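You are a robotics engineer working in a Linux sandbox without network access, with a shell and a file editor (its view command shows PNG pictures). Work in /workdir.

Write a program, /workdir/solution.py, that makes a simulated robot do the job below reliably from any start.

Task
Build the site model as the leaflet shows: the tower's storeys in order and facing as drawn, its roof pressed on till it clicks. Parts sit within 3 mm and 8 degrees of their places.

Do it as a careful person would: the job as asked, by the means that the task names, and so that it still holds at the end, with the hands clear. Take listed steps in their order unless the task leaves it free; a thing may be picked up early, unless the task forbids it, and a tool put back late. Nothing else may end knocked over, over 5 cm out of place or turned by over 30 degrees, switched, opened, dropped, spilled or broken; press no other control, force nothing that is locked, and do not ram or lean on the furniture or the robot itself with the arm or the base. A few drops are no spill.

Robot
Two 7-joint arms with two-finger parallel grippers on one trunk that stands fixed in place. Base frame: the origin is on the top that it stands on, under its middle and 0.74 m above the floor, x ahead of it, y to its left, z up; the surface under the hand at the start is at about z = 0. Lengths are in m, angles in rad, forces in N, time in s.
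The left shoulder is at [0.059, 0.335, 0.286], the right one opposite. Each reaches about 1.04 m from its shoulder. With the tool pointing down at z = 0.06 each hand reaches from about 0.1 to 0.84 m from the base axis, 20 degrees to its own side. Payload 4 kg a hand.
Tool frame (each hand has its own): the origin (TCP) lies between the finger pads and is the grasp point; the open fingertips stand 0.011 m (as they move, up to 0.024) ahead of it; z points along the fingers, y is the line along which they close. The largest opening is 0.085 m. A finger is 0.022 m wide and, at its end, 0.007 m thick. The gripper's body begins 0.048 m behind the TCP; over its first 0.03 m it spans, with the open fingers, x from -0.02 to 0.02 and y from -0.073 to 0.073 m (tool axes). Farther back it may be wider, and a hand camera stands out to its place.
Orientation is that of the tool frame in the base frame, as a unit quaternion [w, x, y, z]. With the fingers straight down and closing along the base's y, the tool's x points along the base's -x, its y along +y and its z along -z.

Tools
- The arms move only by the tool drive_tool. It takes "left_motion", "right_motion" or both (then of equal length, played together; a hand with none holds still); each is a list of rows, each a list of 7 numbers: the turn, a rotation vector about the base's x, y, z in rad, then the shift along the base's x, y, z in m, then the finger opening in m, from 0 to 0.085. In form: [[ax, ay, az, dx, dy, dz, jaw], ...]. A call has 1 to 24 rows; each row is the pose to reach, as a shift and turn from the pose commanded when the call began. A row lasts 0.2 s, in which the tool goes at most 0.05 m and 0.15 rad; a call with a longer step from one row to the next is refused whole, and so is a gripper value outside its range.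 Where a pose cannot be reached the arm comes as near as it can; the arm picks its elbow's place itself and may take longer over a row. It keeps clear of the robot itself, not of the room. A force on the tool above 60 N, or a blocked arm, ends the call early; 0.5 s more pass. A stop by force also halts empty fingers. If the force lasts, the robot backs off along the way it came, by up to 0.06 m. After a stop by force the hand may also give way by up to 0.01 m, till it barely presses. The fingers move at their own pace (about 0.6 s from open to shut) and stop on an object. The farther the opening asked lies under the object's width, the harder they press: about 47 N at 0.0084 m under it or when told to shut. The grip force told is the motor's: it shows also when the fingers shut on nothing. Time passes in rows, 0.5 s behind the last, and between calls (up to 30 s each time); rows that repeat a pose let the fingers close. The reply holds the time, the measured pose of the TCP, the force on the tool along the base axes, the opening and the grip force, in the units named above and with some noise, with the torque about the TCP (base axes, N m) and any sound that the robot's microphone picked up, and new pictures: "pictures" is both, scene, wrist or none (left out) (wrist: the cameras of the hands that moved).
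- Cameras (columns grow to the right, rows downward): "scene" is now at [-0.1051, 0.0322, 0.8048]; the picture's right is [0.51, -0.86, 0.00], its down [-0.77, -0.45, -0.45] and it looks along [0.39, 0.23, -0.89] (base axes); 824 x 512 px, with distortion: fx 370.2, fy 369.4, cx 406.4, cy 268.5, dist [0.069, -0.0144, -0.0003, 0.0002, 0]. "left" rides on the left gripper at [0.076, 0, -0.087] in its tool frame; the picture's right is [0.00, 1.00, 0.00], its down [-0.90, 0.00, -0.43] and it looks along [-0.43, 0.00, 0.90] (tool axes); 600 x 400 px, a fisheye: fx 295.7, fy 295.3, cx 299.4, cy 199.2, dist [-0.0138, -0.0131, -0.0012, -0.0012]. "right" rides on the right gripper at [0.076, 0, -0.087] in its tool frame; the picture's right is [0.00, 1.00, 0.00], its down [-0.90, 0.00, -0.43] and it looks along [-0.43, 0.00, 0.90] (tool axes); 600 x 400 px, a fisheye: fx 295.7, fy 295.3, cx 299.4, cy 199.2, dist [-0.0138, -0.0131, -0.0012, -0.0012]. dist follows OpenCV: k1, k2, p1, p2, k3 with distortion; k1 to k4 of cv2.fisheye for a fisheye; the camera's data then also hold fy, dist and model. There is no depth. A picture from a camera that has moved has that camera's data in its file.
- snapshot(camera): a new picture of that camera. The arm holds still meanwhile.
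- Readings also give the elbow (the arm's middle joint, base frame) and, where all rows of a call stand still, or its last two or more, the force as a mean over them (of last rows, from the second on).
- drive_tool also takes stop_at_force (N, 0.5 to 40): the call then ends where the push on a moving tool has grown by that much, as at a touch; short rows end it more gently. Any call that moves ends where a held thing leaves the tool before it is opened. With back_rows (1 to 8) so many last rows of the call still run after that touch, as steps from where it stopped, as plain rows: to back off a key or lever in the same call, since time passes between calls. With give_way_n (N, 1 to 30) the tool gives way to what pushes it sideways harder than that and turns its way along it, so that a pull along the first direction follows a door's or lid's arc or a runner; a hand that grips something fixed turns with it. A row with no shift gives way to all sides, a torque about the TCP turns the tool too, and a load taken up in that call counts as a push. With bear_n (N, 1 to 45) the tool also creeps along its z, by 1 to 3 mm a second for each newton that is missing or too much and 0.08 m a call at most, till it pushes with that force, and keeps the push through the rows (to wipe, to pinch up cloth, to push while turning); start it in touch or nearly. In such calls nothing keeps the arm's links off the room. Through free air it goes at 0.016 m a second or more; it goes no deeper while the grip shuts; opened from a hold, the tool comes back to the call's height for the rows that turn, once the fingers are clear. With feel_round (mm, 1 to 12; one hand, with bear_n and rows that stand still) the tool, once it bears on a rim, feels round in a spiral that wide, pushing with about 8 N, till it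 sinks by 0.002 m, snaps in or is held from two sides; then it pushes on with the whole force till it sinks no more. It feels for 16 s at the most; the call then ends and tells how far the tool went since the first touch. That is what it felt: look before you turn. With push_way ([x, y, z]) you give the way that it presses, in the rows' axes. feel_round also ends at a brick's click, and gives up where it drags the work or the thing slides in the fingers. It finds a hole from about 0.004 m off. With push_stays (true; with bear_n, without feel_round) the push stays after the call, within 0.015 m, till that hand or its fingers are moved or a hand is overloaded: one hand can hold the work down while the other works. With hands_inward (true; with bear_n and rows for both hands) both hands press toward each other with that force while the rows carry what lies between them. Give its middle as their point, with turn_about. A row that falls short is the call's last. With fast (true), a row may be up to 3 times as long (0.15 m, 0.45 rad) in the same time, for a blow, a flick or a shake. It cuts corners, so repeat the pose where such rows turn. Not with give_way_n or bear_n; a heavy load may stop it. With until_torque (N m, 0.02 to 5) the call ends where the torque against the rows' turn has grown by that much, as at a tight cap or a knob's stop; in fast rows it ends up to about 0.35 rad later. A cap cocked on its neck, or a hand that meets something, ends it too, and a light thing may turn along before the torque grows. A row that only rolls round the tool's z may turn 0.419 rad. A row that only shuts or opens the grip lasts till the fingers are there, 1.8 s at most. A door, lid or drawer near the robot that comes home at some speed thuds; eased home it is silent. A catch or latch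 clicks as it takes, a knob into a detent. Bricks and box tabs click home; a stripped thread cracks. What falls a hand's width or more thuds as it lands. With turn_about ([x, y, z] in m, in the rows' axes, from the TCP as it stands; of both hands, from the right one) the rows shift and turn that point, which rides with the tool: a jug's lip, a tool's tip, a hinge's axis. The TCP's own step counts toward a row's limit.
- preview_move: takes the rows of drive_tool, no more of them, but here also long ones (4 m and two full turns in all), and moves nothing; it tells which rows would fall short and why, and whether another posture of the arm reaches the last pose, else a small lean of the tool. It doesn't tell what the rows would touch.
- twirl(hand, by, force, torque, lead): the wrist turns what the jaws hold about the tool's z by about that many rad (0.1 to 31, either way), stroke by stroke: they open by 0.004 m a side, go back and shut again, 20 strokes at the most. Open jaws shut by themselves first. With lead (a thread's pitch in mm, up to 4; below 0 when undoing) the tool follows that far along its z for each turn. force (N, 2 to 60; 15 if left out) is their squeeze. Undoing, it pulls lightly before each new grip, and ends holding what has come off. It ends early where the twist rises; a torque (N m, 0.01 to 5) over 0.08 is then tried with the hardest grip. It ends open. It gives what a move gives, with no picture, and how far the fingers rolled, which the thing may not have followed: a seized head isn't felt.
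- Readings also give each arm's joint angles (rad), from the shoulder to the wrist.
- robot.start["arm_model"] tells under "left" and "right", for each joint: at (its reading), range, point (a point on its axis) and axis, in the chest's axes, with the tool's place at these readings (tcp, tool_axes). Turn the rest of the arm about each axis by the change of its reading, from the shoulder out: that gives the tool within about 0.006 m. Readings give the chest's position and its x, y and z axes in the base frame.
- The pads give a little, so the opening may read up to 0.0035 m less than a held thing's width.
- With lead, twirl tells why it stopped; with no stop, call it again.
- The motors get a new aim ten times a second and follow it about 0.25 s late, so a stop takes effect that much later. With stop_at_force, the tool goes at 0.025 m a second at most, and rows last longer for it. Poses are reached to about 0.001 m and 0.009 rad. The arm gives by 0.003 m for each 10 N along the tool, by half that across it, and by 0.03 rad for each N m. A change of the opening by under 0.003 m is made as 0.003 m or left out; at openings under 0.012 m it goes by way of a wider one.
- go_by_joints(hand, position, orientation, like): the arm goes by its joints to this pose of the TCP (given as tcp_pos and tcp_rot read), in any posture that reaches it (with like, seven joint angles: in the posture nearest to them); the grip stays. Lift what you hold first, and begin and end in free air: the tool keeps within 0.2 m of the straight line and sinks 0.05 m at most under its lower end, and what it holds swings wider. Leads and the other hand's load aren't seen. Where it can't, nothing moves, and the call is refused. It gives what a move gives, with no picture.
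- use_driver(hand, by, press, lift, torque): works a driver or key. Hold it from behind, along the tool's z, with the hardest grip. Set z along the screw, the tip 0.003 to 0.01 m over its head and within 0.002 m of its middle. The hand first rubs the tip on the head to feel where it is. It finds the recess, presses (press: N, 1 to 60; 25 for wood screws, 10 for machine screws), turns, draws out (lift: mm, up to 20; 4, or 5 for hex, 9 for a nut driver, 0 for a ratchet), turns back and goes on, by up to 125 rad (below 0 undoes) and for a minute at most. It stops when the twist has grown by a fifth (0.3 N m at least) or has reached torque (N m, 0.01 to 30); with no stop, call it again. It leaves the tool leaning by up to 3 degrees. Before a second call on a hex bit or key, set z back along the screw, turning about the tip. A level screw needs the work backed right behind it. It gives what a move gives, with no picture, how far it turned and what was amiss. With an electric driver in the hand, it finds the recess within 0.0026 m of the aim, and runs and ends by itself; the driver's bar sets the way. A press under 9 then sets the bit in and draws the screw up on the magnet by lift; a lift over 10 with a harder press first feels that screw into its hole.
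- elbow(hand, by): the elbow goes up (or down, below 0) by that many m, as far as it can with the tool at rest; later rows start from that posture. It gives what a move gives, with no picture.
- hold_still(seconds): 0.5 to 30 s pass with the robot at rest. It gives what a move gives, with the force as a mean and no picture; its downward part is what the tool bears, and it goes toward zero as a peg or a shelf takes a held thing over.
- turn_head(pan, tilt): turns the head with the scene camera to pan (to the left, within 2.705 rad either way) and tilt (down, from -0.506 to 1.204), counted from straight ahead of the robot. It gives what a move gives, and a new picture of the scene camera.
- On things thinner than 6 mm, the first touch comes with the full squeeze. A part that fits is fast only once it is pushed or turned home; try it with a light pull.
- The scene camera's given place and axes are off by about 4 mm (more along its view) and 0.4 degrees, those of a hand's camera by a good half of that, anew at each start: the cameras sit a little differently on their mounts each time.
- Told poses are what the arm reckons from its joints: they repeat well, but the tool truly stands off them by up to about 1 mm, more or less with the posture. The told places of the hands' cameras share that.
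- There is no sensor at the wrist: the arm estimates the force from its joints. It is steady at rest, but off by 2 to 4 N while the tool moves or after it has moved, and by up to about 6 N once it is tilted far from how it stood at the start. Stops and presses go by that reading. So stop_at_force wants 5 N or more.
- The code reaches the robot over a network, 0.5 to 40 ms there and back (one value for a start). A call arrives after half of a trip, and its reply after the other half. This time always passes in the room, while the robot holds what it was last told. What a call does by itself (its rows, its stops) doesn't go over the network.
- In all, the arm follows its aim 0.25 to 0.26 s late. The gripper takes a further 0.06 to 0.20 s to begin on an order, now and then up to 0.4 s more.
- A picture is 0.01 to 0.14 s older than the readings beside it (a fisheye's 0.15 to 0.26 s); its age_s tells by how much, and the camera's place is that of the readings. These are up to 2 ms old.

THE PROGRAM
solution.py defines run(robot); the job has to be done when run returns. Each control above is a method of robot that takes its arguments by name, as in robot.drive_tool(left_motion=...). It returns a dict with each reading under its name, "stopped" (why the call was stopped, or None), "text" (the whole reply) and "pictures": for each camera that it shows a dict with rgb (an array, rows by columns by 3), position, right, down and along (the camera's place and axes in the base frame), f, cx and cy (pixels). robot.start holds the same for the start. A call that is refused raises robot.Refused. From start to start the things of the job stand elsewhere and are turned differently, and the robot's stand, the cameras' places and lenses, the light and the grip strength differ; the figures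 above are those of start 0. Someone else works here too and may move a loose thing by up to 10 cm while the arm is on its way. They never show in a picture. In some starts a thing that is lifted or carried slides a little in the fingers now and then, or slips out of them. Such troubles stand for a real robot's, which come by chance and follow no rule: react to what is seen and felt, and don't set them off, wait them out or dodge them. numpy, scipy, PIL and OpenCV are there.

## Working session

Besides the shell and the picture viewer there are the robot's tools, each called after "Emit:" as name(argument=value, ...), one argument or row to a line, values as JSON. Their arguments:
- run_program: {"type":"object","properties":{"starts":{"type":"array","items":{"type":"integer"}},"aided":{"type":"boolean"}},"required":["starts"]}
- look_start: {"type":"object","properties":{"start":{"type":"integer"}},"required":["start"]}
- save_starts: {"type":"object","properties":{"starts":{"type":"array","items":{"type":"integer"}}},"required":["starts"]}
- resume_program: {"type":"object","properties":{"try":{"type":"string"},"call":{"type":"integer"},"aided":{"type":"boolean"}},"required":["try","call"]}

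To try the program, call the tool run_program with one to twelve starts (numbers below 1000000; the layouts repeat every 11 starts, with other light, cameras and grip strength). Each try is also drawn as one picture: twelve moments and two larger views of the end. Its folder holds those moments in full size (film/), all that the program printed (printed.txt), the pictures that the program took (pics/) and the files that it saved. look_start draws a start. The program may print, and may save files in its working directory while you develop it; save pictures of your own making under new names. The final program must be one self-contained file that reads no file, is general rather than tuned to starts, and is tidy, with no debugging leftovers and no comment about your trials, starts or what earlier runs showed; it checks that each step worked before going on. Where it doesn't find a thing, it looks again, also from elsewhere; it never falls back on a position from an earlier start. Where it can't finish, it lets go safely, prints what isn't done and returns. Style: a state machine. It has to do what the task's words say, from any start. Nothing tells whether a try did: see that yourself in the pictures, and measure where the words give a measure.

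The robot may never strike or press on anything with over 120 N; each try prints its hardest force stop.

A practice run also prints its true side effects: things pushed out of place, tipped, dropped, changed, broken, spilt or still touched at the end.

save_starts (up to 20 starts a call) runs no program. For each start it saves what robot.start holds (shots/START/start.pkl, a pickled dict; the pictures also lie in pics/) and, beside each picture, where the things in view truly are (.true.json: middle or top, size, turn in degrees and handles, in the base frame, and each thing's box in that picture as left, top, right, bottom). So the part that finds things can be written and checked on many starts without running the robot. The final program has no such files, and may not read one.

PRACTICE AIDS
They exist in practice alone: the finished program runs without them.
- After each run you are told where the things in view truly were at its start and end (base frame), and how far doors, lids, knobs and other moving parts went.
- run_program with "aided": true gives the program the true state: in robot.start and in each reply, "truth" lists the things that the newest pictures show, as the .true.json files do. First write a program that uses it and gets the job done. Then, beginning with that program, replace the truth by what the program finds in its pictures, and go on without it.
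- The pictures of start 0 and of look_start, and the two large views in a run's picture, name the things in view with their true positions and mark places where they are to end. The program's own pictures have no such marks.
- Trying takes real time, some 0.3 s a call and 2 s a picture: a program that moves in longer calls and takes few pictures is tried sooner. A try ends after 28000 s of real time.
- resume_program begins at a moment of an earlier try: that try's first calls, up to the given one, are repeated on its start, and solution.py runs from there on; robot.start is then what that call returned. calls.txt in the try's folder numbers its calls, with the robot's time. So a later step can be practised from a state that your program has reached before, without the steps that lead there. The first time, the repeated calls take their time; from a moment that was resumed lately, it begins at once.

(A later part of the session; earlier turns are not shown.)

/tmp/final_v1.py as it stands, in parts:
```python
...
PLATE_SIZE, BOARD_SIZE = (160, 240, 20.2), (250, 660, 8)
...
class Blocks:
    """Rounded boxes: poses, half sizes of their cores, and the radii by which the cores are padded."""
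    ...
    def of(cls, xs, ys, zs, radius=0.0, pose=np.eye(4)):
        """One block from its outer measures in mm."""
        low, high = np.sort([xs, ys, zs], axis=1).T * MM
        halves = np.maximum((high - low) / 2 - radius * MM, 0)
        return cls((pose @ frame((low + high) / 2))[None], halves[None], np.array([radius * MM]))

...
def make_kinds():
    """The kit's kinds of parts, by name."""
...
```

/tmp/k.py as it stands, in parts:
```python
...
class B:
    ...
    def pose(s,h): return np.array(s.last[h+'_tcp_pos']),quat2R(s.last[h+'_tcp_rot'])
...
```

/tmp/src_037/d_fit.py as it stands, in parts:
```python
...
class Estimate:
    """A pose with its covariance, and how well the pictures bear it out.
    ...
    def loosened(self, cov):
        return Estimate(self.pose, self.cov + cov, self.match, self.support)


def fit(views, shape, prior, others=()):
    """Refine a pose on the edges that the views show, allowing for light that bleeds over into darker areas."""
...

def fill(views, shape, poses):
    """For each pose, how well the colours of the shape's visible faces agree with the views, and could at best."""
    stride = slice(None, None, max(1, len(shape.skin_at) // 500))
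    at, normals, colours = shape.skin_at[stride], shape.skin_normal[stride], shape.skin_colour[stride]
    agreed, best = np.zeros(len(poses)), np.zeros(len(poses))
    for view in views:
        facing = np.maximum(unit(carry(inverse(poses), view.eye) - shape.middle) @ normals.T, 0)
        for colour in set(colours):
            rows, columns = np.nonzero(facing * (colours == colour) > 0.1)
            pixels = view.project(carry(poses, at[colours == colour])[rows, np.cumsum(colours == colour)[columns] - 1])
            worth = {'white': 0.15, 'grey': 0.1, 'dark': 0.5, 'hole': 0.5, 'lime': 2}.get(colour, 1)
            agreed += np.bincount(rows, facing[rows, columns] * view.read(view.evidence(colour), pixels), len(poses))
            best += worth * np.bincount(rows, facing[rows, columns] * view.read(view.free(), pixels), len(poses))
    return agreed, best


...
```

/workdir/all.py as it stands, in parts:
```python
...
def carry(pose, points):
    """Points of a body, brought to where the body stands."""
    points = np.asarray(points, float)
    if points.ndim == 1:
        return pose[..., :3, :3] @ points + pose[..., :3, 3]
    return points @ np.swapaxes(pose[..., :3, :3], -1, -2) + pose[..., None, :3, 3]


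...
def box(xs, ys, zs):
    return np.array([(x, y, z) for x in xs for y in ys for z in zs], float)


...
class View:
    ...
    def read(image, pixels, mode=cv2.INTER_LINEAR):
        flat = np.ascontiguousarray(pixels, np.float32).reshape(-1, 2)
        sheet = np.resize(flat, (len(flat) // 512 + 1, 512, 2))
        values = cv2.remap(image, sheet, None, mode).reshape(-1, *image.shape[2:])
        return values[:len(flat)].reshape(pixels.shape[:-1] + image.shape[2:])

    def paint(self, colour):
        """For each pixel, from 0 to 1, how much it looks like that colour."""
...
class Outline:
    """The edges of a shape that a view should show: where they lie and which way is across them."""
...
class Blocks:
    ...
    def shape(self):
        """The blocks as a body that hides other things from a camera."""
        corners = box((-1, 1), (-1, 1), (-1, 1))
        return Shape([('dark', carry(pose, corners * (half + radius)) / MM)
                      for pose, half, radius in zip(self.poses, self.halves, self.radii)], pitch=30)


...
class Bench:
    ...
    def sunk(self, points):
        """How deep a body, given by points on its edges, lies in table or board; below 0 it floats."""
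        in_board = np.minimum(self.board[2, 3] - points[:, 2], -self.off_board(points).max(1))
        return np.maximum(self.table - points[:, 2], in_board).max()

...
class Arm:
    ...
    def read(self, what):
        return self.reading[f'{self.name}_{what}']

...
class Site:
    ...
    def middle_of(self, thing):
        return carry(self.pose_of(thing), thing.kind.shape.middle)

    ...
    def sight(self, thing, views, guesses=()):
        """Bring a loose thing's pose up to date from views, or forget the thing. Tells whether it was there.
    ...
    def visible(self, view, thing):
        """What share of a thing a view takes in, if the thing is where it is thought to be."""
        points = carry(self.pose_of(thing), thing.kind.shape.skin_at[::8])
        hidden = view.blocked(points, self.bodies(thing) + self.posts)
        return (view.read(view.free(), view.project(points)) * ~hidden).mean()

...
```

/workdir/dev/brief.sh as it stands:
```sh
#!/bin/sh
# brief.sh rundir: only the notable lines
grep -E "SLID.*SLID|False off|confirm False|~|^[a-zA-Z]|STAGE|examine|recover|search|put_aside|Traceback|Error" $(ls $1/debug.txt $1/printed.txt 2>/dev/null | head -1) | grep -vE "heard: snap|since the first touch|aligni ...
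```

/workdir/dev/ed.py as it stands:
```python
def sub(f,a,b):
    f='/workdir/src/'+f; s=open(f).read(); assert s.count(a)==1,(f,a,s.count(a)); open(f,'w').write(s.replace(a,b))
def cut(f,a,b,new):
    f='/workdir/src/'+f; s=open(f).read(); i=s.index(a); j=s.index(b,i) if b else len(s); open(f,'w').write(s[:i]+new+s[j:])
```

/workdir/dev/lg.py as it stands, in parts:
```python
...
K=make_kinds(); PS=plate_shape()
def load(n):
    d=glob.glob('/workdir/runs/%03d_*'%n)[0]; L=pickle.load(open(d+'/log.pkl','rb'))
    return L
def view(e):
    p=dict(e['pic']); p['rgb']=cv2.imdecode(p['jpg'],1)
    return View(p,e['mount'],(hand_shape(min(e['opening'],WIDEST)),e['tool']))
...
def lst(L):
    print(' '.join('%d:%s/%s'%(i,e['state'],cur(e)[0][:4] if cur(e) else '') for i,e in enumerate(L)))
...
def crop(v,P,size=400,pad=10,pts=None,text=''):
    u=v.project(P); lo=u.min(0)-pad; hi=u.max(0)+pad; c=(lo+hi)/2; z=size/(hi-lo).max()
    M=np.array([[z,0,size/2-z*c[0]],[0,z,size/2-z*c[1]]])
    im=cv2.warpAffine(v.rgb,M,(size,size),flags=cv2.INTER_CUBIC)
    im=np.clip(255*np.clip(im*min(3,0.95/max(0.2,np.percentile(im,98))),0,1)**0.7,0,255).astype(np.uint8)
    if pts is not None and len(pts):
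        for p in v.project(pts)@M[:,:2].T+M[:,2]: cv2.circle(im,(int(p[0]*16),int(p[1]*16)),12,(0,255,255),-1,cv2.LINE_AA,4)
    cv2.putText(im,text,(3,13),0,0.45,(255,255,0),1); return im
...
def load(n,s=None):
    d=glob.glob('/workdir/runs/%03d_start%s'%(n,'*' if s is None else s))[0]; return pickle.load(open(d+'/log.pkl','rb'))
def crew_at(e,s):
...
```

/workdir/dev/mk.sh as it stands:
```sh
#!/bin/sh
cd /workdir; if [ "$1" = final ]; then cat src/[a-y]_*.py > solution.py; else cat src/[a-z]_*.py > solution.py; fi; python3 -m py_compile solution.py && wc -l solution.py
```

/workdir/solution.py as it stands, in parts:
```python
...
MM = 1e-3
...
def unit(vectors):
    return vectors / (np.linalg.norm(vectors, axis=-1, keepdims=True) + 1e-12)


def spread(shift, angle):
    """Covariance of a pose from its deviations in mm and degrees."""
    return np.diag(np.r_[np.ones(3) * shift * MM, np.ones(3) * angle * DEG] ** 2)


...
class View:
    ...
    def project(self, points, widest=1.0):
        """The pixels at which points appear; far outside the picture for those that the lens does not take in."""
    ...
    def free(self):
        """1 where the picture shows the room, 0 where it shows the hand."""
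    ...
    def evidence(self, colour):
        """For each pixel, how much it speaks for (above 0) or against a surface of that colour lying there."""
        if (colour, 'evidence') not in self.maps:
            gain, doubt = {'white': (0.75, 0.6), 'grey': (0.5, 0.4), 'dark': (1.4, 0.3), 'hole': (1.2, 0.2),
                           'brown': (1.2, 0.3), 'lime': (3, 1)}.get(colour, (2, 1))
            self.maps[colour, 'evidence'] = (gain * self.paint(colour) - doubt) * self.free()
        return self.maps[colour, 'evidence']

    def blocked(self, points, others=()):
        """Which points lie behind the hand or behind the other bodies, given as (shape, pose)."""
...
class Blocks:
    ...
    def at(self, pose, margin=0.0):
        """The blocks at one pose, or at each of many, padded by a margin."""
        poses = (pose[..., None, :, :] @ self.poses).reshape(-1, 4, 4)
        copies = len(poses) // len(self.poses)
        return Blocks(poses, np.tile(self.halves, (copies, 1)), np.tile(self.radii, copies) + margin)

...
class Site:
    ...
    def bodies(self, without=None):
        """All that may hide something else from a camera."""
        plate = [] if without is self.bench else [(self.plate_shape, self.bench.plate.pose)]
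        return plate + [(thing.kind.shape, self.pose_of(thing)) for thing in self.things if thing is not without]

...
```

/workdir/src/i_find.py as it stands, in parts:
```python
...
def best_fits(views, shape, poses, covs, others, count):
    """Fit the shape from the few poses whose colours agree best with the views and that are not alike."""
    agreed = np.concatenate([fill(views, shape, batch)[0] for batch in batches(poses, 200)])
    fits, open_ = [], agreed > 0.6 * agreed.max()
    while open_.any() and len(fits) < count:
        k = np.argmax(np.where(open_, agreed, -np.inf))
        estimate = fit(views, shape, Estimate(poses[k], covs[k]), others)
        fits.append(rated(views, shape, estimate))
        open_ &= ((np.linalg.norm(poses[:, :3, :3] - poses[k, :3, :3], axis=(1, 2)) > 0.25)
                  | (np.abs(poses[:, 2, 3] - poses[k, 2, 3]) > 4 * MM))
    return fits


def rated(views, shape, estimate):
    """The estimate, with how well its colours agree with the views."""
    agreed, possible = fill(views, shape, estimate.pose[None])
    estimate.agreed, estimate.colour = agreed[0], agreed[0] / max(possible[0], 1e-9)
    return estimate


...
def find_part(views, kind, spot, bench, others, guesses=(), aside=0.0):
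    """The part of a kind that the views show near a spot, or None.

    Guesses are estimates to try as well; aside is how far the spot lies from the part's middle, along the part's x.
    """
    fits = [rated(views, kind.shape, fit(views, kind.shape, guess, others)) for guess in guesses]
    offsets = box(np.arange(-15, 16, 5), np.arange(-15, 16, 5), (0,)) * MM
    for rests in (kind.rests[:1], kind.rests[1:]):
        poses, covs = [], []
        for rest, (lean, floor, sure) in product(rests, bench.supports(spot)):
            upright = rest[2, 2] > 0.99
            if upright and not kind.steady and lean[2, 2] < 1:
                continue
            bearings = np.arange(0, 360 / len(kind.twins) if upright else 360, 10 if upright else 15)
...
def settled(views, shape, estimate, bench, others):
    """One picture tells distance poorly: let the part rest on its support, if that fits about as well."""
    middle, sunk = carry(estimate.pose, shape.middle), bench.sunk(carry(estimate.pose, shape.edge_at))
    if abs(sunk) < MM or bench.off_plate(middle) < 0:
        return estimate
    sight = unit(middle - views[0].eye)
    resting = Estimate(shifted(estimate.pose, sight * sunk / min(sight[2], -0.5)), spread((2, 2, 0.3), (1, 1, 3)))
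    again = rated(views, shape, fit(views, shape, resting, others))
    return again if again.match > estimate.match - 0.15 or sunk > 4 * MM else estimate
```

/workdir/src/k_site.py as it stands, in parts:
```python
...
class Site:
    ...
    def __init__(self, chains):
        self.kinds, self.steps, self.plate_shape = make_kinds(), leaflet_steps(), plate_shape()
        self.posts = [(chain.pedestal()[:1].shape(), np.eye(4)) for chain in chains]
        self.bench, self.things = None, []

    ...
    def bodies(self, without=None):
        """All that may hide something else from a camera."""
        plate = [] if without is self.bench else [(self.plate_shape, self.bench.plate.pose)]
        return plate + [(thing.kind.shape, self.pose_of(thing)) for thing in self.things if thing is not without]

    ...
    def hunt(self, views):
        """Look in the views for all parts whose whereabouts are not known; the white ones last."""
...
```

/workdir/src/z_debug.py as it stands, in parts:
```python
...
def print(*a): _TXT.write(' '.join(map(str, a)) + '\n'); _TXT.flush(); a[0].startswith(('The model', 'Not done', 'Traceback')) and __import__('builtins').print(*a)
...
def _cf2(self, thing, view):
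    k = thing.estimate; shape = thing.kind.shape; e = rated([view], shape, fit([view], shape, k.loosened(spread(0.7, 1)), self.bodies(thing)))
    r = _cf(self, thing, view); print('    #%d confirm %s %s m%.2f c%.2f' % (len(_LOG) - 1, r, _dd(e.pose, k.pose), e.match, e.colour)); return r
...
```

Emit:
resume_program(
  try="045_start403",
  call=139,
)

```text
start 403: the program ran to its end; ended at 794 s after 277 calls; force stops 0; side effects: none; picture: runs/047_start403/film.png
truly, at the start (base frame, m): orange storey block middle [0.441, 0.32, 0.019], turned 178.0 degrees; white storey block middle [0.19, 0.561, 0.018], turned -122.0 degrees; teal storey block middle [0.216, 0.454, 0.019], turned 2.0 degrees; white storey block middle [0.299, 0.481, 0.019], turned -90.0 degrees; blue storey block middle [0.436, 0.569, 0.019], turned 111.0 degrees; market hall middle [0.455, 0.15, 0.025], turned -116.0 degrees; planetarium dome middle [0.426, 0.054, 0.029], turned -146.0 degrees; foot bridge middle [0.423, 0.239, 0.017], turned -111.0 degrees; model tree middle [0.124, 0.269, 0.024], turned -84.0 degrees; model tree middle [0.122, 0.155, 0.024], turned -6.0 degrees; model tree middle [0.038, 0.204, 0.024], turned -57.0 degrees; tower roof middle [0.363, 0.625, 0.025], turned 25.0 degrees; control board leaflet middle [0.622, 0.525, 0.133], turned -90.0 degrees; site model leaflet middle [0.617, 0.083, 0.133], turned -89.0 degrees; drop off tray middle [0.508, 0.92, 0.03], turned -90.0 degrees; model kit board middle [0.323, 0.3, 0.009], turned -90.0 degrees
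truly, at the end (base frame, m): orange storey block middle [0.308, 0.357, 0.04], turned -90.0 degrees; white storey block middle [0.308, 0.346, 0.106], turned -90.0 degrees; teal storey block middle [0.308, 0.368, 0.084], turned 90.0 degrees; white storey block middle [0.308, 0.346, 0.062], turned -91.0 degrees; blue storey block middle [0.308, 0.368, 0.128], turned 90.0 degrees; market hall middle [0.332, 0.234, 0.048], turned -90.0 degrees; planetarium dome middle [0.243, 0.216, 0.05], turned 90.0 degrees; foot bridge middle [0.241, 0.296, 0.048], turned -90.0 degrees; model tree middle [0.23, 0.358, 0.053], turned -127.0 degrees; model tree middle [0.281, 0.261, 0.053], turned 119.0 degrees; model tree middle [0.23, 0.4, 0.053], turned -87.0 degrees; tower roof middle [0.308, 0.357, 0.157], turned -92.0 degrees
The model is built.
```

Emit:
resume_program(
  try="045_start406",
  call=184,
)

```text
start 406: the program ran to its end; ended at 719 s after 226 calls; force stops 0; side effects: none; picture: runs/048_start406/film.png
truly, at the start (base frame, m): orange storey block middle [0.371, -0.177, 0.019], turned -149.0 degrees; white storey block middle [0.089, -0.189, 0.011], turned 123.0 degrees; teal storey block middle [0.036, -0.115, 0.011], turned -179.0 degrees; white storey block middle [0.384, -0.28, 0.019], turned -65.0 degrees; blue storey block middle [0.222, -0.036, 0.019], turned 27.0 degrees; market hall middle [0.262, -0.548, 0.027], turned 124.0 degrees; planetarium dome middle [0.235, -0.693, 0.026], turned 17.0 degrees; foot bridge middle [0.406, -0.544, 0.015], turned -9.0 degrees; model tree middle [0.107, -0.262, 0.024], turned 100.0 degrees; model tree middle [0.196, -0.552, 0.032], turned -135.0 degrees; model tree middle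 [0.212, -0.624, 0.032], turned 170.0 degrees; tower roof middle [0.317, -0.028, 0.025], turned -123.0 degrees; site model leaflet middle [0.556, -0.581, 0.133], turned -90.0 degrees; control board leaflet middle [0.572, -0.125, 0.133], turned -90.0 degrees; model kit board middle [0.273, -0.35, 0.009], turned -90.0 degrees; site plate middle [0.236, -0.35, 0.077], turned -90.0 degrees
truly, at the end (base frame, m): orange storey block middle [0.258, -0.294, 0.04], turned 90.0 degrees; white storey block middle [0.258, -0.304, 0.106], turned -90.0 degrees; teal storey block middle [0.258, -0.283, 0.084], turned 90.0 degrees; white storey block middle [0.258, -0.304, 0.062], turned -90.0 degrees; blue storey block middle [0.258, -0.282, 0.128], turned 90.0 degrees; market hall middle [0.282, -0.416, 0.048], turned 90.0 degrees; planetarium dome middle [0.193, -0.435, 0.05], turned -60.0 degrees; foot bridge middle [0.191, -0.354, 0.048], turned -90.0 degrees; model tree middle [0.231, -0.391, 0.053], turned 89.0 degrees; model tree middle [0.18, -0.251, 0.053], turned -149.0 degrees; model tree middle [0.181, -0.293, 0.053], turned -124.0 degrees; tower roof middle [0.258, -0.293, 0.157], turned -90.0 degrees; drop off tray middle [0.458, 0.27, 0.03], turned -90.0 degrees
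The model is built.
```

```bash
cd /workdir; sh dev/brief.sh runs/047_start403 160 | head -30; echo -----; sh dev/brief.sh runs/048_start406 160 | head -30; python3 dev/lint.py
```

```text
resumed ['stopped', 'text', 'time', 'left_tcp_pos', 'left_tcp_rot', 'left_contact_force', 'left_torque', 'left_opening', 'left_grip_force', 'left_joint angles',
[294.9] search (cpu 0.9) lacking []
[317.5] examine (cpu 1.4) green [177. 413.  18.] up -0.66 m0.80
[329.5] choose (cpu 4.3) >>> green left cost 13.6 w6 tilt -97 STAGE [0.35 0.09 0.02] at [177. 413.  18.] up -0.66
the green part is not where it was
[339.5] search (cpu 0.9) lacking []
[346.3] examine (cpu 4.9) 
[357.4] search (cpu 3.3) lacking []
[376.1] examine (cpu 5.8) 
[391.8] search (cpu 0.9) lacking []
[400.2] examine (cpu 6.2) 
[409.5] search (cpu 3.6) lacking []
[427.8] examine (cpu 6.1) 
[442.3] search (cpu 3.7) lacking []
[460.6] examine (cpu 6.6) 
[475.8] search (cpu 3.7) lacking []
[494.5] examine (cpu 1.4) green [177. 413.  18.] up -0.65 m0.78
[510.9] choose (cpu 4.7) >>> green left cost 13.7 w6 tilt 97 STAGE [0.35 0.09 0.02] at [177. 413.  18.] up -0.65
    SLID inhand [ 0.3   0.27  0.56 -0.01 -1.36 -0.03] m0.74 SLID
[635.4] choose (cpu 1.2) >>> teal left cost 7.8 w58 tilt 29 STAGE [0.34 0.07 0.01] at [217. 454.  20.] up 1.00
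The model is built.
-----
resumed ['stopped', 'text', 'time', 'left_tcp_pos', 'left_tcp_rot', 'left_contact_force', 'left_torque', 'left_opening', 'left_grip_force', 'left_joint angles',
[381.8] examine (cpu 2.4) green [  25. -252.   19.] up -0.66 m0.67
[401.5] choose (cpu 3.5) >>> green right cost 13.8 w6 tilt -97 STAGE [ 0.3  -0.11  0.02] at [  25. -252.   19.] up -0.66
    #23 in place green: False off [ 0.03  0.05 -1.48  5.57 -2.78  0.19] m0.65 s28
The model is built.
never read: ['_']
no docstring: ['bridge_shape', 'plate_shape', 'storey', 'passable']
```

```bash
cd /workdir; cat > /tmp/e.py <<'E'
exec(open('/workdir/dev/lg.py').read())
L=load(47,403); lst(L[:45])
_b=best_of
def best_of(f):
    r=_b(f); print('   ',['%s m%.2f c%.2f a%.0f up%.2f s%d'%('*' if x is r else '',x.match,x.colour,x.agreed,x.pose[2,2],x.support) for x in f]); return r
_s=settled
def settled(views,shape,est,bench,others):
    r=_s(views,shape,est,bench,others); print('    settled %.1f'%(1e3*bench.sunk(carry(est.pose, shape.edge_at))),r.match,r.colour,r.support); return r
ims=[]
groups=[[i,i+1] for i,e in enumerate(L[:-1]) if e['state']=='examine' and L[i+1]['state']=='examine'][:3]+[[next(i for i,e in enumerate(L) if e['state']=='reach')]]
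for g in groups:
    e=L[g[0]]; vs=[view(L[i]) for i in g]; C=crew_at(e,403); S=C.site
    th=[t for t in S.things if t.name=='tree' and not t.place][0]
    print(g,'known',S.middle_of(th).round(3),th.estimate.pose[2,2],[S.visible(v,th) for v in vs])
    P=box((0.15,0.2),(0.385,0.44),(0,0.04))
    for v,i in zip(vs,g): ims.append(crop(v,P,400,pts=Outline(v,K['tree'].shape,th.estimate.pose).points,text=str(i)))
    print(S.sight(th,vs))
ims.append(ims[0]*0)
cv2.imwrite('v/a.png',np.vstack([np.hstack(ims[k:k+4]) for k in range(0,8,4)])[...,::-1])
E
python3 /tmp/e.py
```

```text
0:survey/ 1:survey/ 2:survey/ 3:survey/ 4:survey/ 5:survey/ 6:survey/ 7:survey/ 8:search/ 9:examine/ 10:examine/ 11:reach/tree 12:search/ 13:examine/ 14:examine/ 15:search/ 16:search/ 17:search/ 18:examine/ 19:examine/ 20:search/ 21:examine/ 22:examine/ 23:search/ 24:search/ 25:search/ 26:examine/ 27:examine/ 28:search/ 29:search/ 30:search/ 31:examine/ 32:examine/ 33:search/ 34:search/ 35:search/ 36:examine/ 37:examine/ 38:reach/tree 39:grip/tree 40:set_down/tree 41:verify/tree 42:reach/tree 43:grip/tree 44:align/tree
[9, 10] known [0.17 0.41 0.01] -0.1557970123002133 [np.float32(1.0), np.float32(0.7777778)]
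    ['* m0.27 c0.02 a4 up-0.18 s19']
    [' m0.27 c0.02 a4 up-0.18 s19', ' m0.85 c0.10 a23 up-0.64 s62', '* m0.85 c0.12 a26 up-0.65 s61', ' m0.84 c0.12 a26 up-0.65 s61', ' m0.84 c0.10 a23 up-0.64 s61', ' m0.85 c0.11 a25 up-0.64 s62']
    []
    [' m0.27 c0.02 a4 up-0.18 s19', ' m0.85 c0.10 a23 up-0.64 s62', '* m0.85 c0.12 a26 up-0.65 s61', ' m0.84 c0.12 a26 up-0.65 s61', ' m0.84 c0.10 a23 up-0.64 s61', ' m0.85 c0.11 a25 up-0.64 s62']
    ['* m0.85 c0.12 a26 up-0.65 s61']
    settled 1.7 0.7994731381440274 0.10069908439455036 58.88440293963276
True
[13, 14] known [0.17 0.41 0.01] -0.1534331102904413 [np.float32(1.0), np.float32(0.7777778)]
    ['* m0.26 c-0.04 a-9 up-0.17 s18']
    [' m0.26 c-0.04 a-9 up-0.17 s18', ' m0.85 c0.07 a16 up-0.65 s62', '* m0.85 c0.08 a18 up-0.65 s62', ' m0.84 c0.07 a16 up-0.65 s62', ' m0.84 c0.07 a15 up-0.65 s62', ' m0.84 c0.07 a15 up-0.65 s62']
    []
    [' m0.26 c-0.04 a-9 up-0.17 s18', ' m0.85 c0.07 a16 up-0.65 s62', '* m0.85 c0.08 a18 up-0.65 s62', ' m0.84 c0.07 a16 up-0.65 s62', ' m0.84 c0.07 a15 up-0.65 s62', ' m0.84 c0.07 a15 up-0.65 s62']
    ['* m0.85 c0.08 a18 up-0.65 s62']
    settled 1.6 0.8196878905565936 0.06665668482567558 60.78350066680389
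False
[18, 19] known [0.18 0.41 0.02] -0.5009774318108103 [np.float32(1.0), np.float32(0.8148148)]
    ['* m0.56 c0.07 a15 up-0.53 s41']
    [' m0.56 c0.07 a15 up-0.53 s41', ' m0.48 c0.10 a21 up0.30 s23', ' m0.48 c0.11 a21 up0.29 s23', ' m0.54 c0.06 a14 up-0.06 s32', ' m0.54 c0.08 a17 up0.05 s30', '* m0.79 c0.07 a15 up-0.63 s59']
    []
    [' m0.56 c0.07 a15 up-0.53 s41', ' m0.48 c0.10 a21 up0.30 s23', ' m0.48 c0.11 a21 up0.29 s23', ' m0.54 c0.06 a14 up-0.06 s32', ' m0.54 c0.08 a17 up0.05 s30', '* m0.79 c0.07 a15 up-0.63 s59']
    ['* m0.79 c0.07 a15 up-0.63 s59']
    settled 1.1 0.7803317863442155 0.05680563357822948 58.73701755031976
False
[11] known [0.18 0.41 0.02] -0.6574021898712844 [np.float32(1.0)]
    ['* m0.62 c-0.08 a-9 up-0.65 s34']
    ['* m0.62 c-0.08 a-9 up-0.65 s34', ' m0.13 c0.21 a24 up0.33 s4', ' m0.15 c0.23 a27 up0.34 s4', ' m0.19 c0.21 a24 up0.39 s6', ' m0.09 c0.13 a15 up0.45 s3', ' m0.19 c0.23 a27 up0.36 s6']
    []
    ['* m0.62 c-0.08 a-9 up-0.65 s34', ' m0.13 c0.21 a24 up0.33 s4', ' m0.15 c0.23 a27 up0.34 s4', ' m0.19 c0.21 a24 up0.39 s6', ' m0.09 c0.13 a15 up0.45 s3', ' m0.19 c0.23 a27 up0.36 s6']
    ['* m0.62 c-0.08 a-9 up-0.65 s34']
    settled 1.0 0.5816740304699829 -0.09914595195408876 32.89548871948004
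False
```

View /workdir/v/a.png

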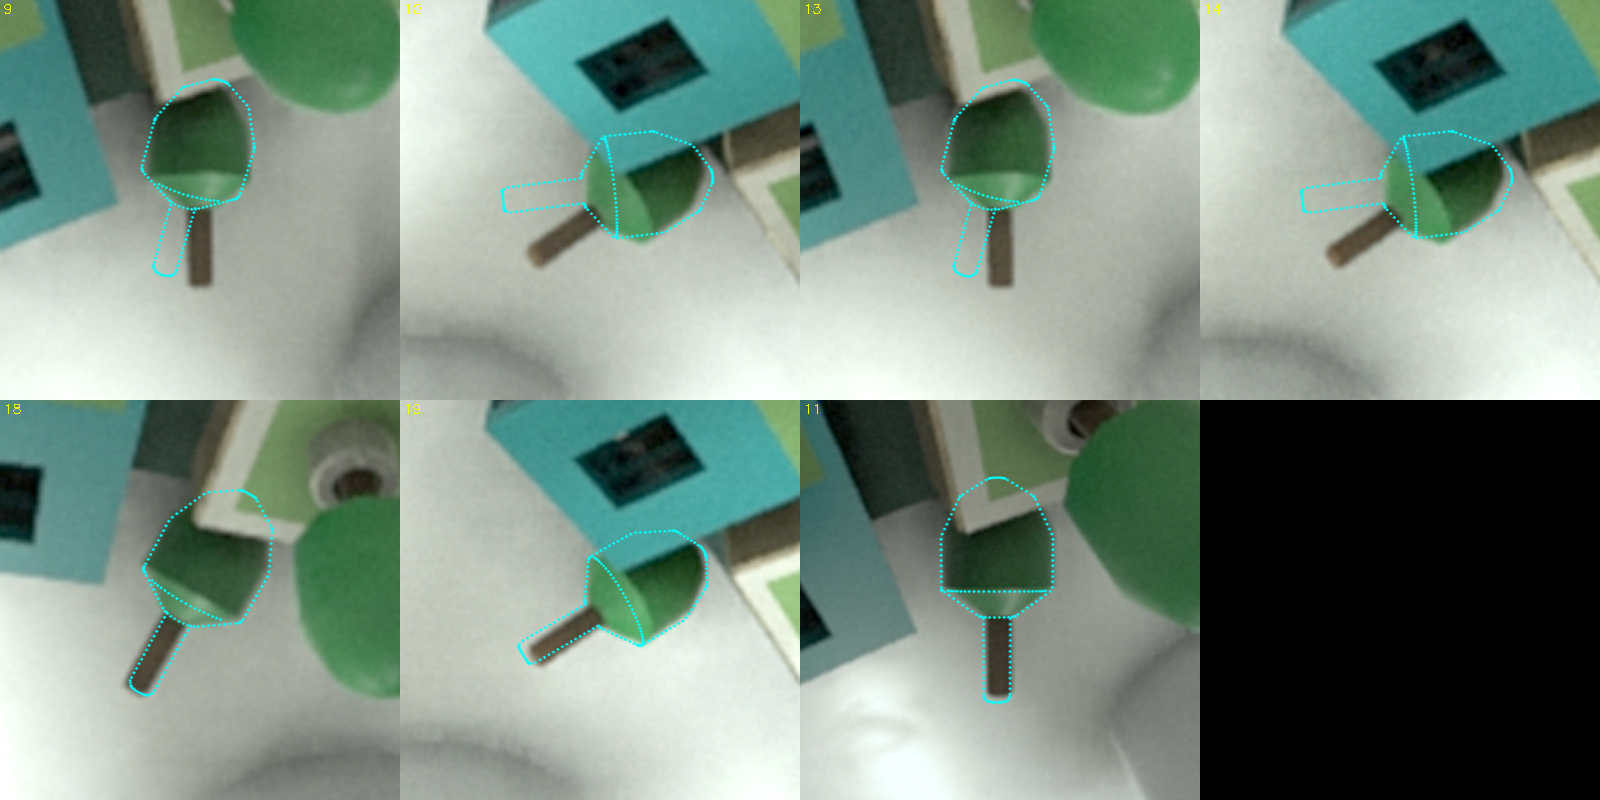

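```bash
cd /workdir; cp solution.py /tmp/old_solution.py; python3 - <<'E'
exec(open('dev/ed.py').read())
sub('d_fit.py','''def fill(views, shape, poses):
''','''def fill(views, shape, poses, others=()):
''')
sub('d_fit.py','''            pixels = view.project(carry(poses, at[colours == colour])[rows, np.cumsum(colours == colour)[columns] - 1])
''','''            points = carry(poses, at[colours == colour])[rows, np.cumsum(colours == colour)[columns] - 1]
            pixels, shown = view.project(points), facing[rows, columns]
            if others:
                shown[view.blocked(points + MM * unit(view.eye - points), others)] = 0
''')
sub('d_fit.py',"np.bincount(rows, facing[rows, columns] * view.read(view.evidence(colour), pixels), len(poses))","np.bincount(rows, shown * view.read(view.evidence(colour), pixels), len(poses))")
sub('d_fit.py',"np.bincount(rows, facing[rows, columns] * view.read(view.free(), pixels), len(poses))","np.bincount(rows, shown * view.read(view.free(), pixels), len(poses))")
sub('i_find.py','''        estimate = fit(views, shape, Estimate(poses[k], covs[k]), others)
        fits.append(rated(views, shape, estimate))
''','''        fits.append(rated_fit(views, shape, Estimate(poses[k], covs[k]), others))
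''')
sub('i_find.py','''def rated(views, shape, estimate):
    """The estimate, with how well its colours agree with the views."""
    agreed, possible = fill(views, shape, estimate.pose[None])
''','''def rated_fit(views, shape, prior, others):
    """A fit, with how well its colours agree with the views."""
    estimate = fit(views, shape, prior, others)
    agreed, possible = fill(views, shape, estimate.pose[None], others)
''')
sub('i_find.py',"rated(views, kind.shape, fit(views, kind.shape, guess, others))","rated_fit(views, kind.shape, guess, others)")
sub('i_find.py',"rated(views, shape, fit(views, shape, resting, others))","rated_fit(views, shape, resting, others)")
sub('z_debug.py',"rated([view], shape, fit([view], shape, k.loosened(spread(0.7, 1)), self.bodies(thing)))","rated_fit([view], shape, k.loosened(spread(0.7, 1)), self.bodies(thing))")
E
grep -n "rated(" src/*.py; sh dev/mk.sh; cat dev/dv.py | head -20; python3 /tmp/e.py | grep -v "^    \[" ; ls runs/*/log.pkl | wc -l; ls runs/*/log.pkl | tail -40 | tr '\n' ' '
```

```text
2428 solution.py
import sys,glob,pickle,json,time
def build(pat='[a-y]_*.py'):
    return ''.join(open(f).read() for f in sorted(glob.glob('/workdir/src/'+pat)))
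exec(compile(build(),'/workdir/all.py','exec'))
open('/workdir/all.py','w').write(build())
np.set_printoptions(precision=2,suppress=True,linewidth=170)
def wr(n,im): cv2.imwrite('/workdir/v/'+n+'.png',np.ascontiguousarray(np.clip(im,0,255).astype(np.uint8)[:,:,::-1]))
def tile(ims,n):
    H=max(i.shape[0] for i in ims);W=max(i.shape[1] for i in ims)
    ims=[np.pad(i,((0,H-i.shape[0]),(0,W-i.shape[1]),(0,0))) for i in ims]; ims+=[ims[0]*0]*(-len(ims)%n)
    return np.vstack([np.hstack(ims[k:k+n]) for k in range(0,len(ims),n)])
def qR(q): return Rotation.from_quat([q[1],q[2],q[3],q[0]]).as_matrix()
def overlay(v,P,size=400,col=None,pad=12,gain=None,extra=None,text=''):
    u=v.project(P); ok=v.inside(u,0)
    if not ok.any(): return np.zeros((size,size,3),np.uint8)
    lo=u[ok].min(0)-pad; hi=u[ok].max(0)+pad; c=(lo+hi)/2; z=size/(hi-lo).max()
    M=np.array([[z,0,size/2-z*c[0]],[0,z,size/2-z*c[1]]])
    im=cv2.warpAffine(v.rgb,M,(size,size),flags=cv2.INTER_CUBIC)
    g=gain or min(2.2,0.95/max(0.2,np.percentile(im,98)))
    im=np.clip(im*255*g,0,255).astype(np.uint8)
0:survey/ 1:survey/ 2:survey/ 3:survey/ 4:survey/ 5:survey/ 6:survey/ 7:survey/ 8:search/ 9:examine/ 10:examine/ 11:reach/tree 12:search/ 13:examine/ 14:examine/ 15:search/ 16:search/ 17:search/ 18:examine/ 19:examine/ 20:search/ 21:examine/ 22:examine/ 23:search/ 24:search/ 25:search/ 26:examine/ 27:examine/ 28:search/ 29:search/ 30:search/ 31:examine/ 32:examine/ 33:search/ 34:search/ 35:search/ 36:examine/ 37:examine/ 38:reach/tree 39:grip/tree 40:set_down/tree 41:verify/tree 42:reach/tree 43:grip/tree 44:align/tree
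[9, 10] known [0.17 0.41 0.01] -0.1557970123002133 [np.float32(1.0), np.float32(0.7777778)]
    settled 1.7 0.7940019224176742 0.22338308142617713 58.71054679303069
True
[13, 14] known [0.17 0.41 0.01] -0.1534331102904413 [np.float32(1.0), np.float32(0.7777778)]
    settled 1.6 0.8196878905565936 0.19342152218969982 60.78350066680389
True
[18, 19] known [0.18 0.41 0.02] -0.5009774318108103 [np.float32(1.0), np.float32(0.8148148)]
    settled 1.1 0.7803317863442155 0.1556173539792613 58.73701755031976
True
[11] known [0.18 0.41 0.02] -0.6574021898712844 [np.float32(1.0)]
    settled 1.0 0.5816740304699829 -0.09914595195408876 32.89548871948004
False
91
runs/033_start185/log.pkl runs/033_start186/log.pkl runs/034_start187/log.pkl runs/034_start188/log.pkl runs/034_start189/log.pkl runs/034_start190/log.pkl runs/034_start191/log.pkl runs/034_start192/log.pkl runs/034_start195/log.pkl runs/034_start197/log.pkl runs/035_start187/log.pkl runs/037_start198/log.pkl runs/037_start199/log.pkl runs/037_start200/log.pkl runs/037_start201/log.pkl runs/037_start202/log.pkl runs/037_start203/log.pkl runs/037_start204/log.pkl runs/037_start205/log.pkl runs/037_start206/log.pkl runs/037_start207/log.pkl runs/037_start208/log.pkl runs/038_start200/log.pkl runs/039_start200/log.pkl runs/040_start198/log.pkl runs/041_start198/log.pkl runs/044_start51008/log.pkl runs/045_start400/log.pkl runs/045_start401/log.pkl runs/045_start402/log.pkl runs/045_start403/log.pkl runs/045_start404/log.pkl runs/045_start405/log.pkl runs/045_start406/log.pkl runs/045_start407/log.pkl runs/045_start408/log.pkl runs/045_start409/log.pkl runs/045_start410/log.pkl runs/047_start403/log.pkl runs/048_start406/log.pkl 
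```

```bash
cd /workdir; grep -n "def hides" -A16 src/b_kit.py; grep -n "def plate_shape" -B8 -A16 src/b_kit.py; cat > /tmp/e2.py <<'E'
exec(open('/workdir/dev/lg.py').read())
L=load(47,403); ims=[]
for i in (11,18,9,10):
    e=L[i]; v=view(e); C=crew_at(e,403); S=C.site
    th=[t for t in S.things if t.name=='tree' and not t.place][0]
    P=box((0.15,0.2),(0.385,0.44),(0,0.04))
    ims.append(crop(v,P,400,pts=Outline(v,PS,e['plate']).points,text=str(i)))
    c=v.project(carry(L[11]['things'][[t[4] for t in L[11]['things']].index(True)][1],(0,0,.030)))[None]
    print(v.read(v.hue,c),v.read(v.saturation,c),v.read(v.value,c))
    v.rgb=np.dstack([v.paint('brown'),v.paint('green'),v.paint('board')]); ims.append(crop(v,P,400))
cv2.imwrite('v/a.png',np.vstack([np.hstack(ims[k:k+4]) for k in range(0,8,4)])[...,::-1])
E
python3 /tmp/e2.py
```

```text
84:    def hides(self, eye, points):
85-        """Which of the points (body frame) lie behind the body as seen from the eye."""
86-        hidden = np.zeros(len(points), bool)
87-        for planes in self.planes:
88-            at_eye = planes[:, :3] @ eye + planes[:, 3] + 0.15 * MM
89-            at_point = points @ planes[:, :3].T + planes[:, 3] + 0.15 * MM
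90-            crossing = at_eye / (at_eye - at_point + 1e-15)
91-            enters = np.where((at_eye > 0) & (at_point <= 0), crossing, 0).max(1)
92-            leaves = np.where((at_eye <= 0) & (at_point > 0), crossing, 1).min(1)
93-            hidden |= (enters < leaves) & ~((at_eye > 0) & (at_point > 0)).any(1)
94-        return hidden
95-
96-
97-def window(facing, wall, left, right, low, high):
98-    """A pane in the upright wall that faces the given way (degrees), wall mm from the middle."""
99-    pane = np.array([(wall, left, low), (wall, right, low), (wall, right, high), (wall, left, high)])
100-    return 'dark', pane @ turn(Z * facing * DEG).T
153-CORE, CORE_TOP = (22.0, 57.25), 117.3
154-HALL_SEAT, DOME_RING, SEAT_TOP = (45.9, -66.5), (-43.4, -85.4), 6.0
155-ABUTMENTS, ABUTMENT_TOP, PEG_TOP = ((-45.5, -28.1), (-45.5, 20.15)), 8.9, 15.7
156-SOCKETS, SOCKET_TOP = ((-5.15, -40.3), (-56.6, 58.35), (-56.6, 100.6)), 8.3
157-PLATE_SIZE, BOARD_SIZE = (160, 240, 20.2), (250, 660, 8)
158-PLATE_TOP = (PLATE_SIZE[2] + BOARD_SIZE[2]) * MM
159-
160-
161:def plate_shape():
162-    core = np.vstack([box((-7, 7), (-9, 9), (0, CORE_TOP - 3)), box((-5.4, 5.4), (-7.4, 7.4), (CORE_TOP,))])
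163-    solids = [('white', box((-80, 80), (-120, 120), (-0.2, 0))), ('grey', core + (*CORE, 0))]
164-    solids += [('white', lathe([(7.1, 0), (7.1, SOCKET_TOP)], at, 20)) for at in SOCKETS]
165-    solids += [('white', box((-9, 9), (-6, 6), (0, ABUTMENT_TOP)) + (*at, 0)) for at in ABUTMENTS]
166-    marks = [('river', patch((-80, 80), (-14, 6), 0)), ('dark', patch((-27.2, -16), (9.4, 120), 0)),
167-             ('lime', patch((-75, 9.6), (-115, -21.45), 0)), ('lime', patch((-75, -34.9), (33.4, 115), 0))]
168-    marks += [('dark', ring(3.33, SOCKET_TOP, at, 12)) for at in SOCKETS]
169-    return Shape(solids, marks, pitch=3.0)
170-
171-
172-def board_shape():
173-    return Shape([('board', box((-125, 125), (-330, 330), (-8, 0)))], pitch=8.0)
[121.35] [0.49] [0.13]
[127.57] [0.52] [0.16]
[123.99] [0.55] [0.14]
[127.44] [0.58] [0.15]
```

View /workdir/v/a.png

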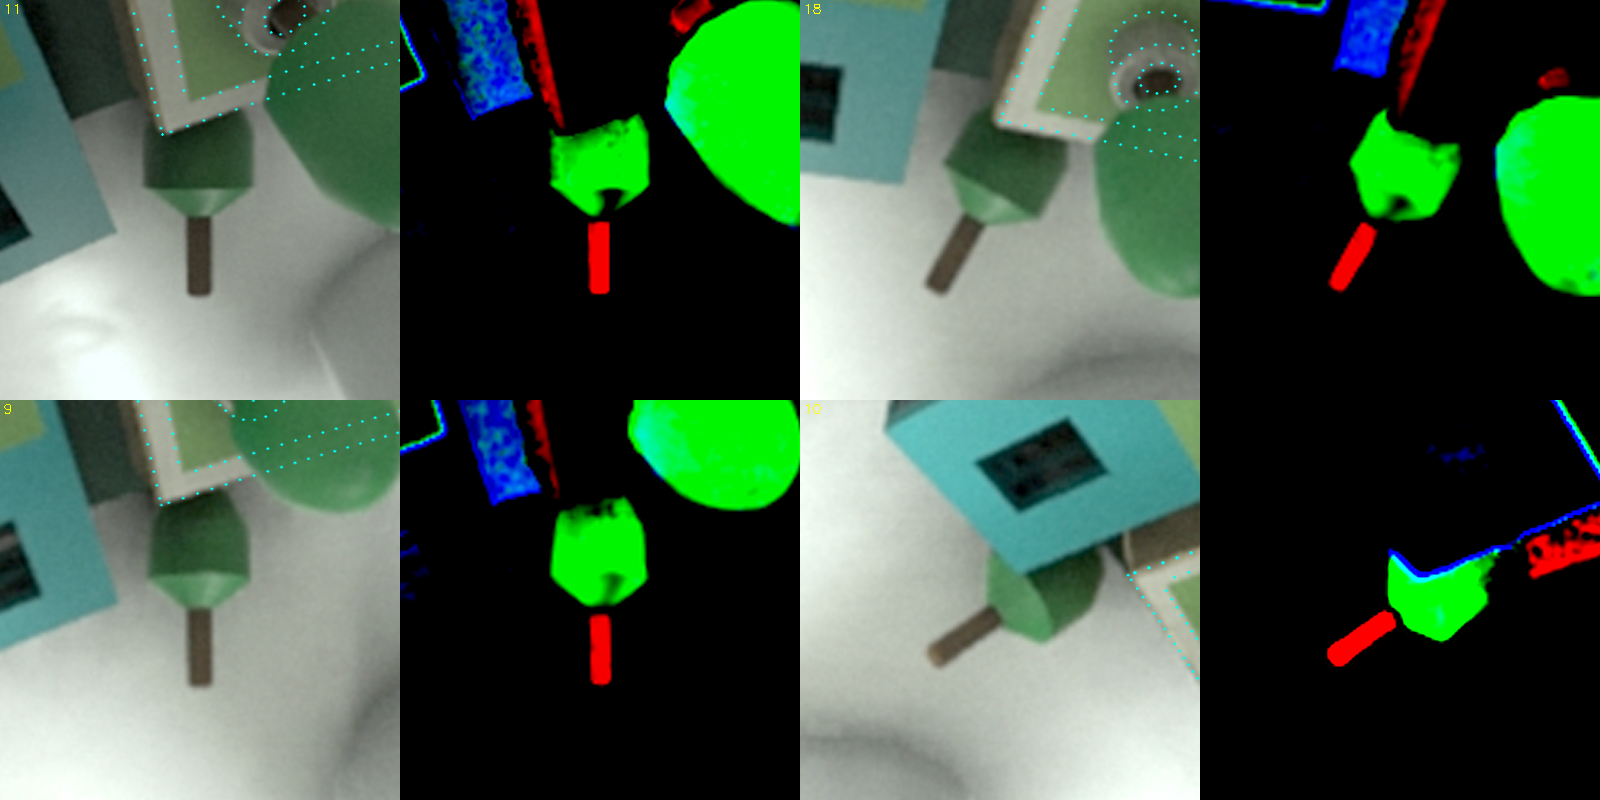

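```bash
cd /workdir; python3 - <<'E'
exec(open('dev/ed.py').read())
sub('k_site.py','''        self.posts = [''','''        self.slab = Blocks.of((-80, 80), (-120, 120), (-PLATE_SIZE[2], -3)).shape()
        self.posts = [''')
sub('k_site.py','''        plate = [] if without is self.bench else [(self.plate_shape, self.bench.plate.pose)]
''','''        plate = [(shape, self.bench.plate.pose) for shape in (self.plate_shape, self.slab) if without is not self.bench]
''')
E
sh dev/mk.sh; awk 'length>120{print FILENAME": "FNR}' src/[a-m]*.py; python3 /tmp/e.py | grep -v "^    \[" | tail -12
cat > /tmp/reg.py <<'E'
import sys
exec(open('/workdir/dev/lg.py').read())
if sys.argv[1]=='old':
    exec(open('/workdir/backup/final_v1.py').read()); K=make_kinds()
out={}
for n,s in [(45,s) for s in range(400,411)]+[(37,s) for s in range(198,209)]:
    L=load(n,s)
    # survey: hunt from scratch
    e=next(e for e in L if e['state']!='survey'); C=crew_at(e,s); S=C.site; S.things=[]
    vs=[]
    for x in L:
        if x['state']!='survey': break
        x=dict(x); x['mount']=next(y for y in L if y['state']!='survey' and y['arm']==x['arm'])['mount']; vs.append(view(x))
    S.hunt(vs)
    out[n,s,'survey']=[(next(k for k in K if K[k] is t.kind),S.middle_of(t),t.estimate.pose,t.estimate.match,t.estimate.colour) for t in S.things]
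    # false finds: forget all loose things, hunt in single views
    for i in [i for i,e in enumerate(L) if e['state'] in('reach','verify','recover','search')][::5]:
        e=L[i]; C=crew_at(e,s); S=C.site; true=[(t.name,S.middle_of(t)) for t in S.things if not t.place]
        S.things=[t for t in S.things if t.place]; k0=len(S.things); S.hunt([view(e)])
        out[n,s,i]=[(nm,min([np.linalg.norm(S.middle_of(t)-m) for a,m in true if a==nm]+[9]),t.estimate.match,t.estimate.colour,t.estimate.support,S.middle_of(t)) for t in S.things[k0:] for nm in [next(k for k in K if K[k] is t.kind)]]
pickle.dump(out,open('/tmp/reg_%s.pkl'%sys.argv[1],'wb'))
E
export OMP_NUM_THREADS=1 OPENBLAS_NUM_THREADS=1; (python3 /tmp/reg.py old > /tmp/reg_old.txt 2>&1 &); timeout 560 python3 /tmp/reg.py new 2>&1 | tail -5; ls -la /tmp/reg_*; cat /tmp/reg_old.txt
```

```text
2429 solution.py
[9, 10] known [0.17 0.41 0.01] -0.1557970123002133 [np.float32(1.0), np.float32(0.7777778)]
    settled 1.7 0.8274598629755217 0.2361104613672889 58.07474919284751
True
[13, 14] known [0.17 0.41 0.01] -0.1534331102904413 [np.float32(1.0), np.float32(0.7777778)]
    settled 1.6 0.8688070971578221 0.20583058226422604 60.92914739166017
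True
[18, 19] known [0.18 0.41 0.02] -0.5009774318108103 [np.float32(0.9444444), np.float32(0.8148148)]
    settled 1.1 0.843449927390079 0.22817978710032757 58.646905581298185
True
[11] known [0.18 0.41 0.02] -0.6574021898712844 [np.float32(0.8518519)]
    settled 1.0 0.7029230911751179 0.10044796980867181 32.93608346715544
True
-rw-r--r-- 1 agent agent 0 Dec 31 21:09 /tmp/reg_old.txt
```

```bash
cd /workdir; ps aux | grep reg.py | head; export OMP_NUM_THREADS=1 OPENBLAS_NUM_THREADS=1; python3 /tmp/reg.py new > /tmp/reg_new.txt 2>&1; ls -la /tmp/reg_*; cat /tmp/reg_new.txt
```

```text
agent    14959  0.0  0.0   4320  2648 ?        S    21:18   0:00 grep reg.py
Still running in the background as job /tmp/bash_jobs.1000/861d27acfb32 (pid 14955).
```

```bash
cd /workdir; ps aux | grep reg.py | cut -c1-90; ls -la /tmp/reg_*; cat /tmp/reg_*.txt
```

```text
agent    15299  0.0  0.0   4320  2664 ?        S    21:39   0:00 grep reg.py
-rw-r--r-- 1 agent agent      0 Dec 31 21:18 /tmp/reg_new.txt
-rw-r--r-- 1 agent agent 154976 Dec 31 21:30 /tmp/reg_old.pkl
-rw-r--r-- 1 agent agent      0 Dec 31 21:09 /tmp/reg_old.txt
```

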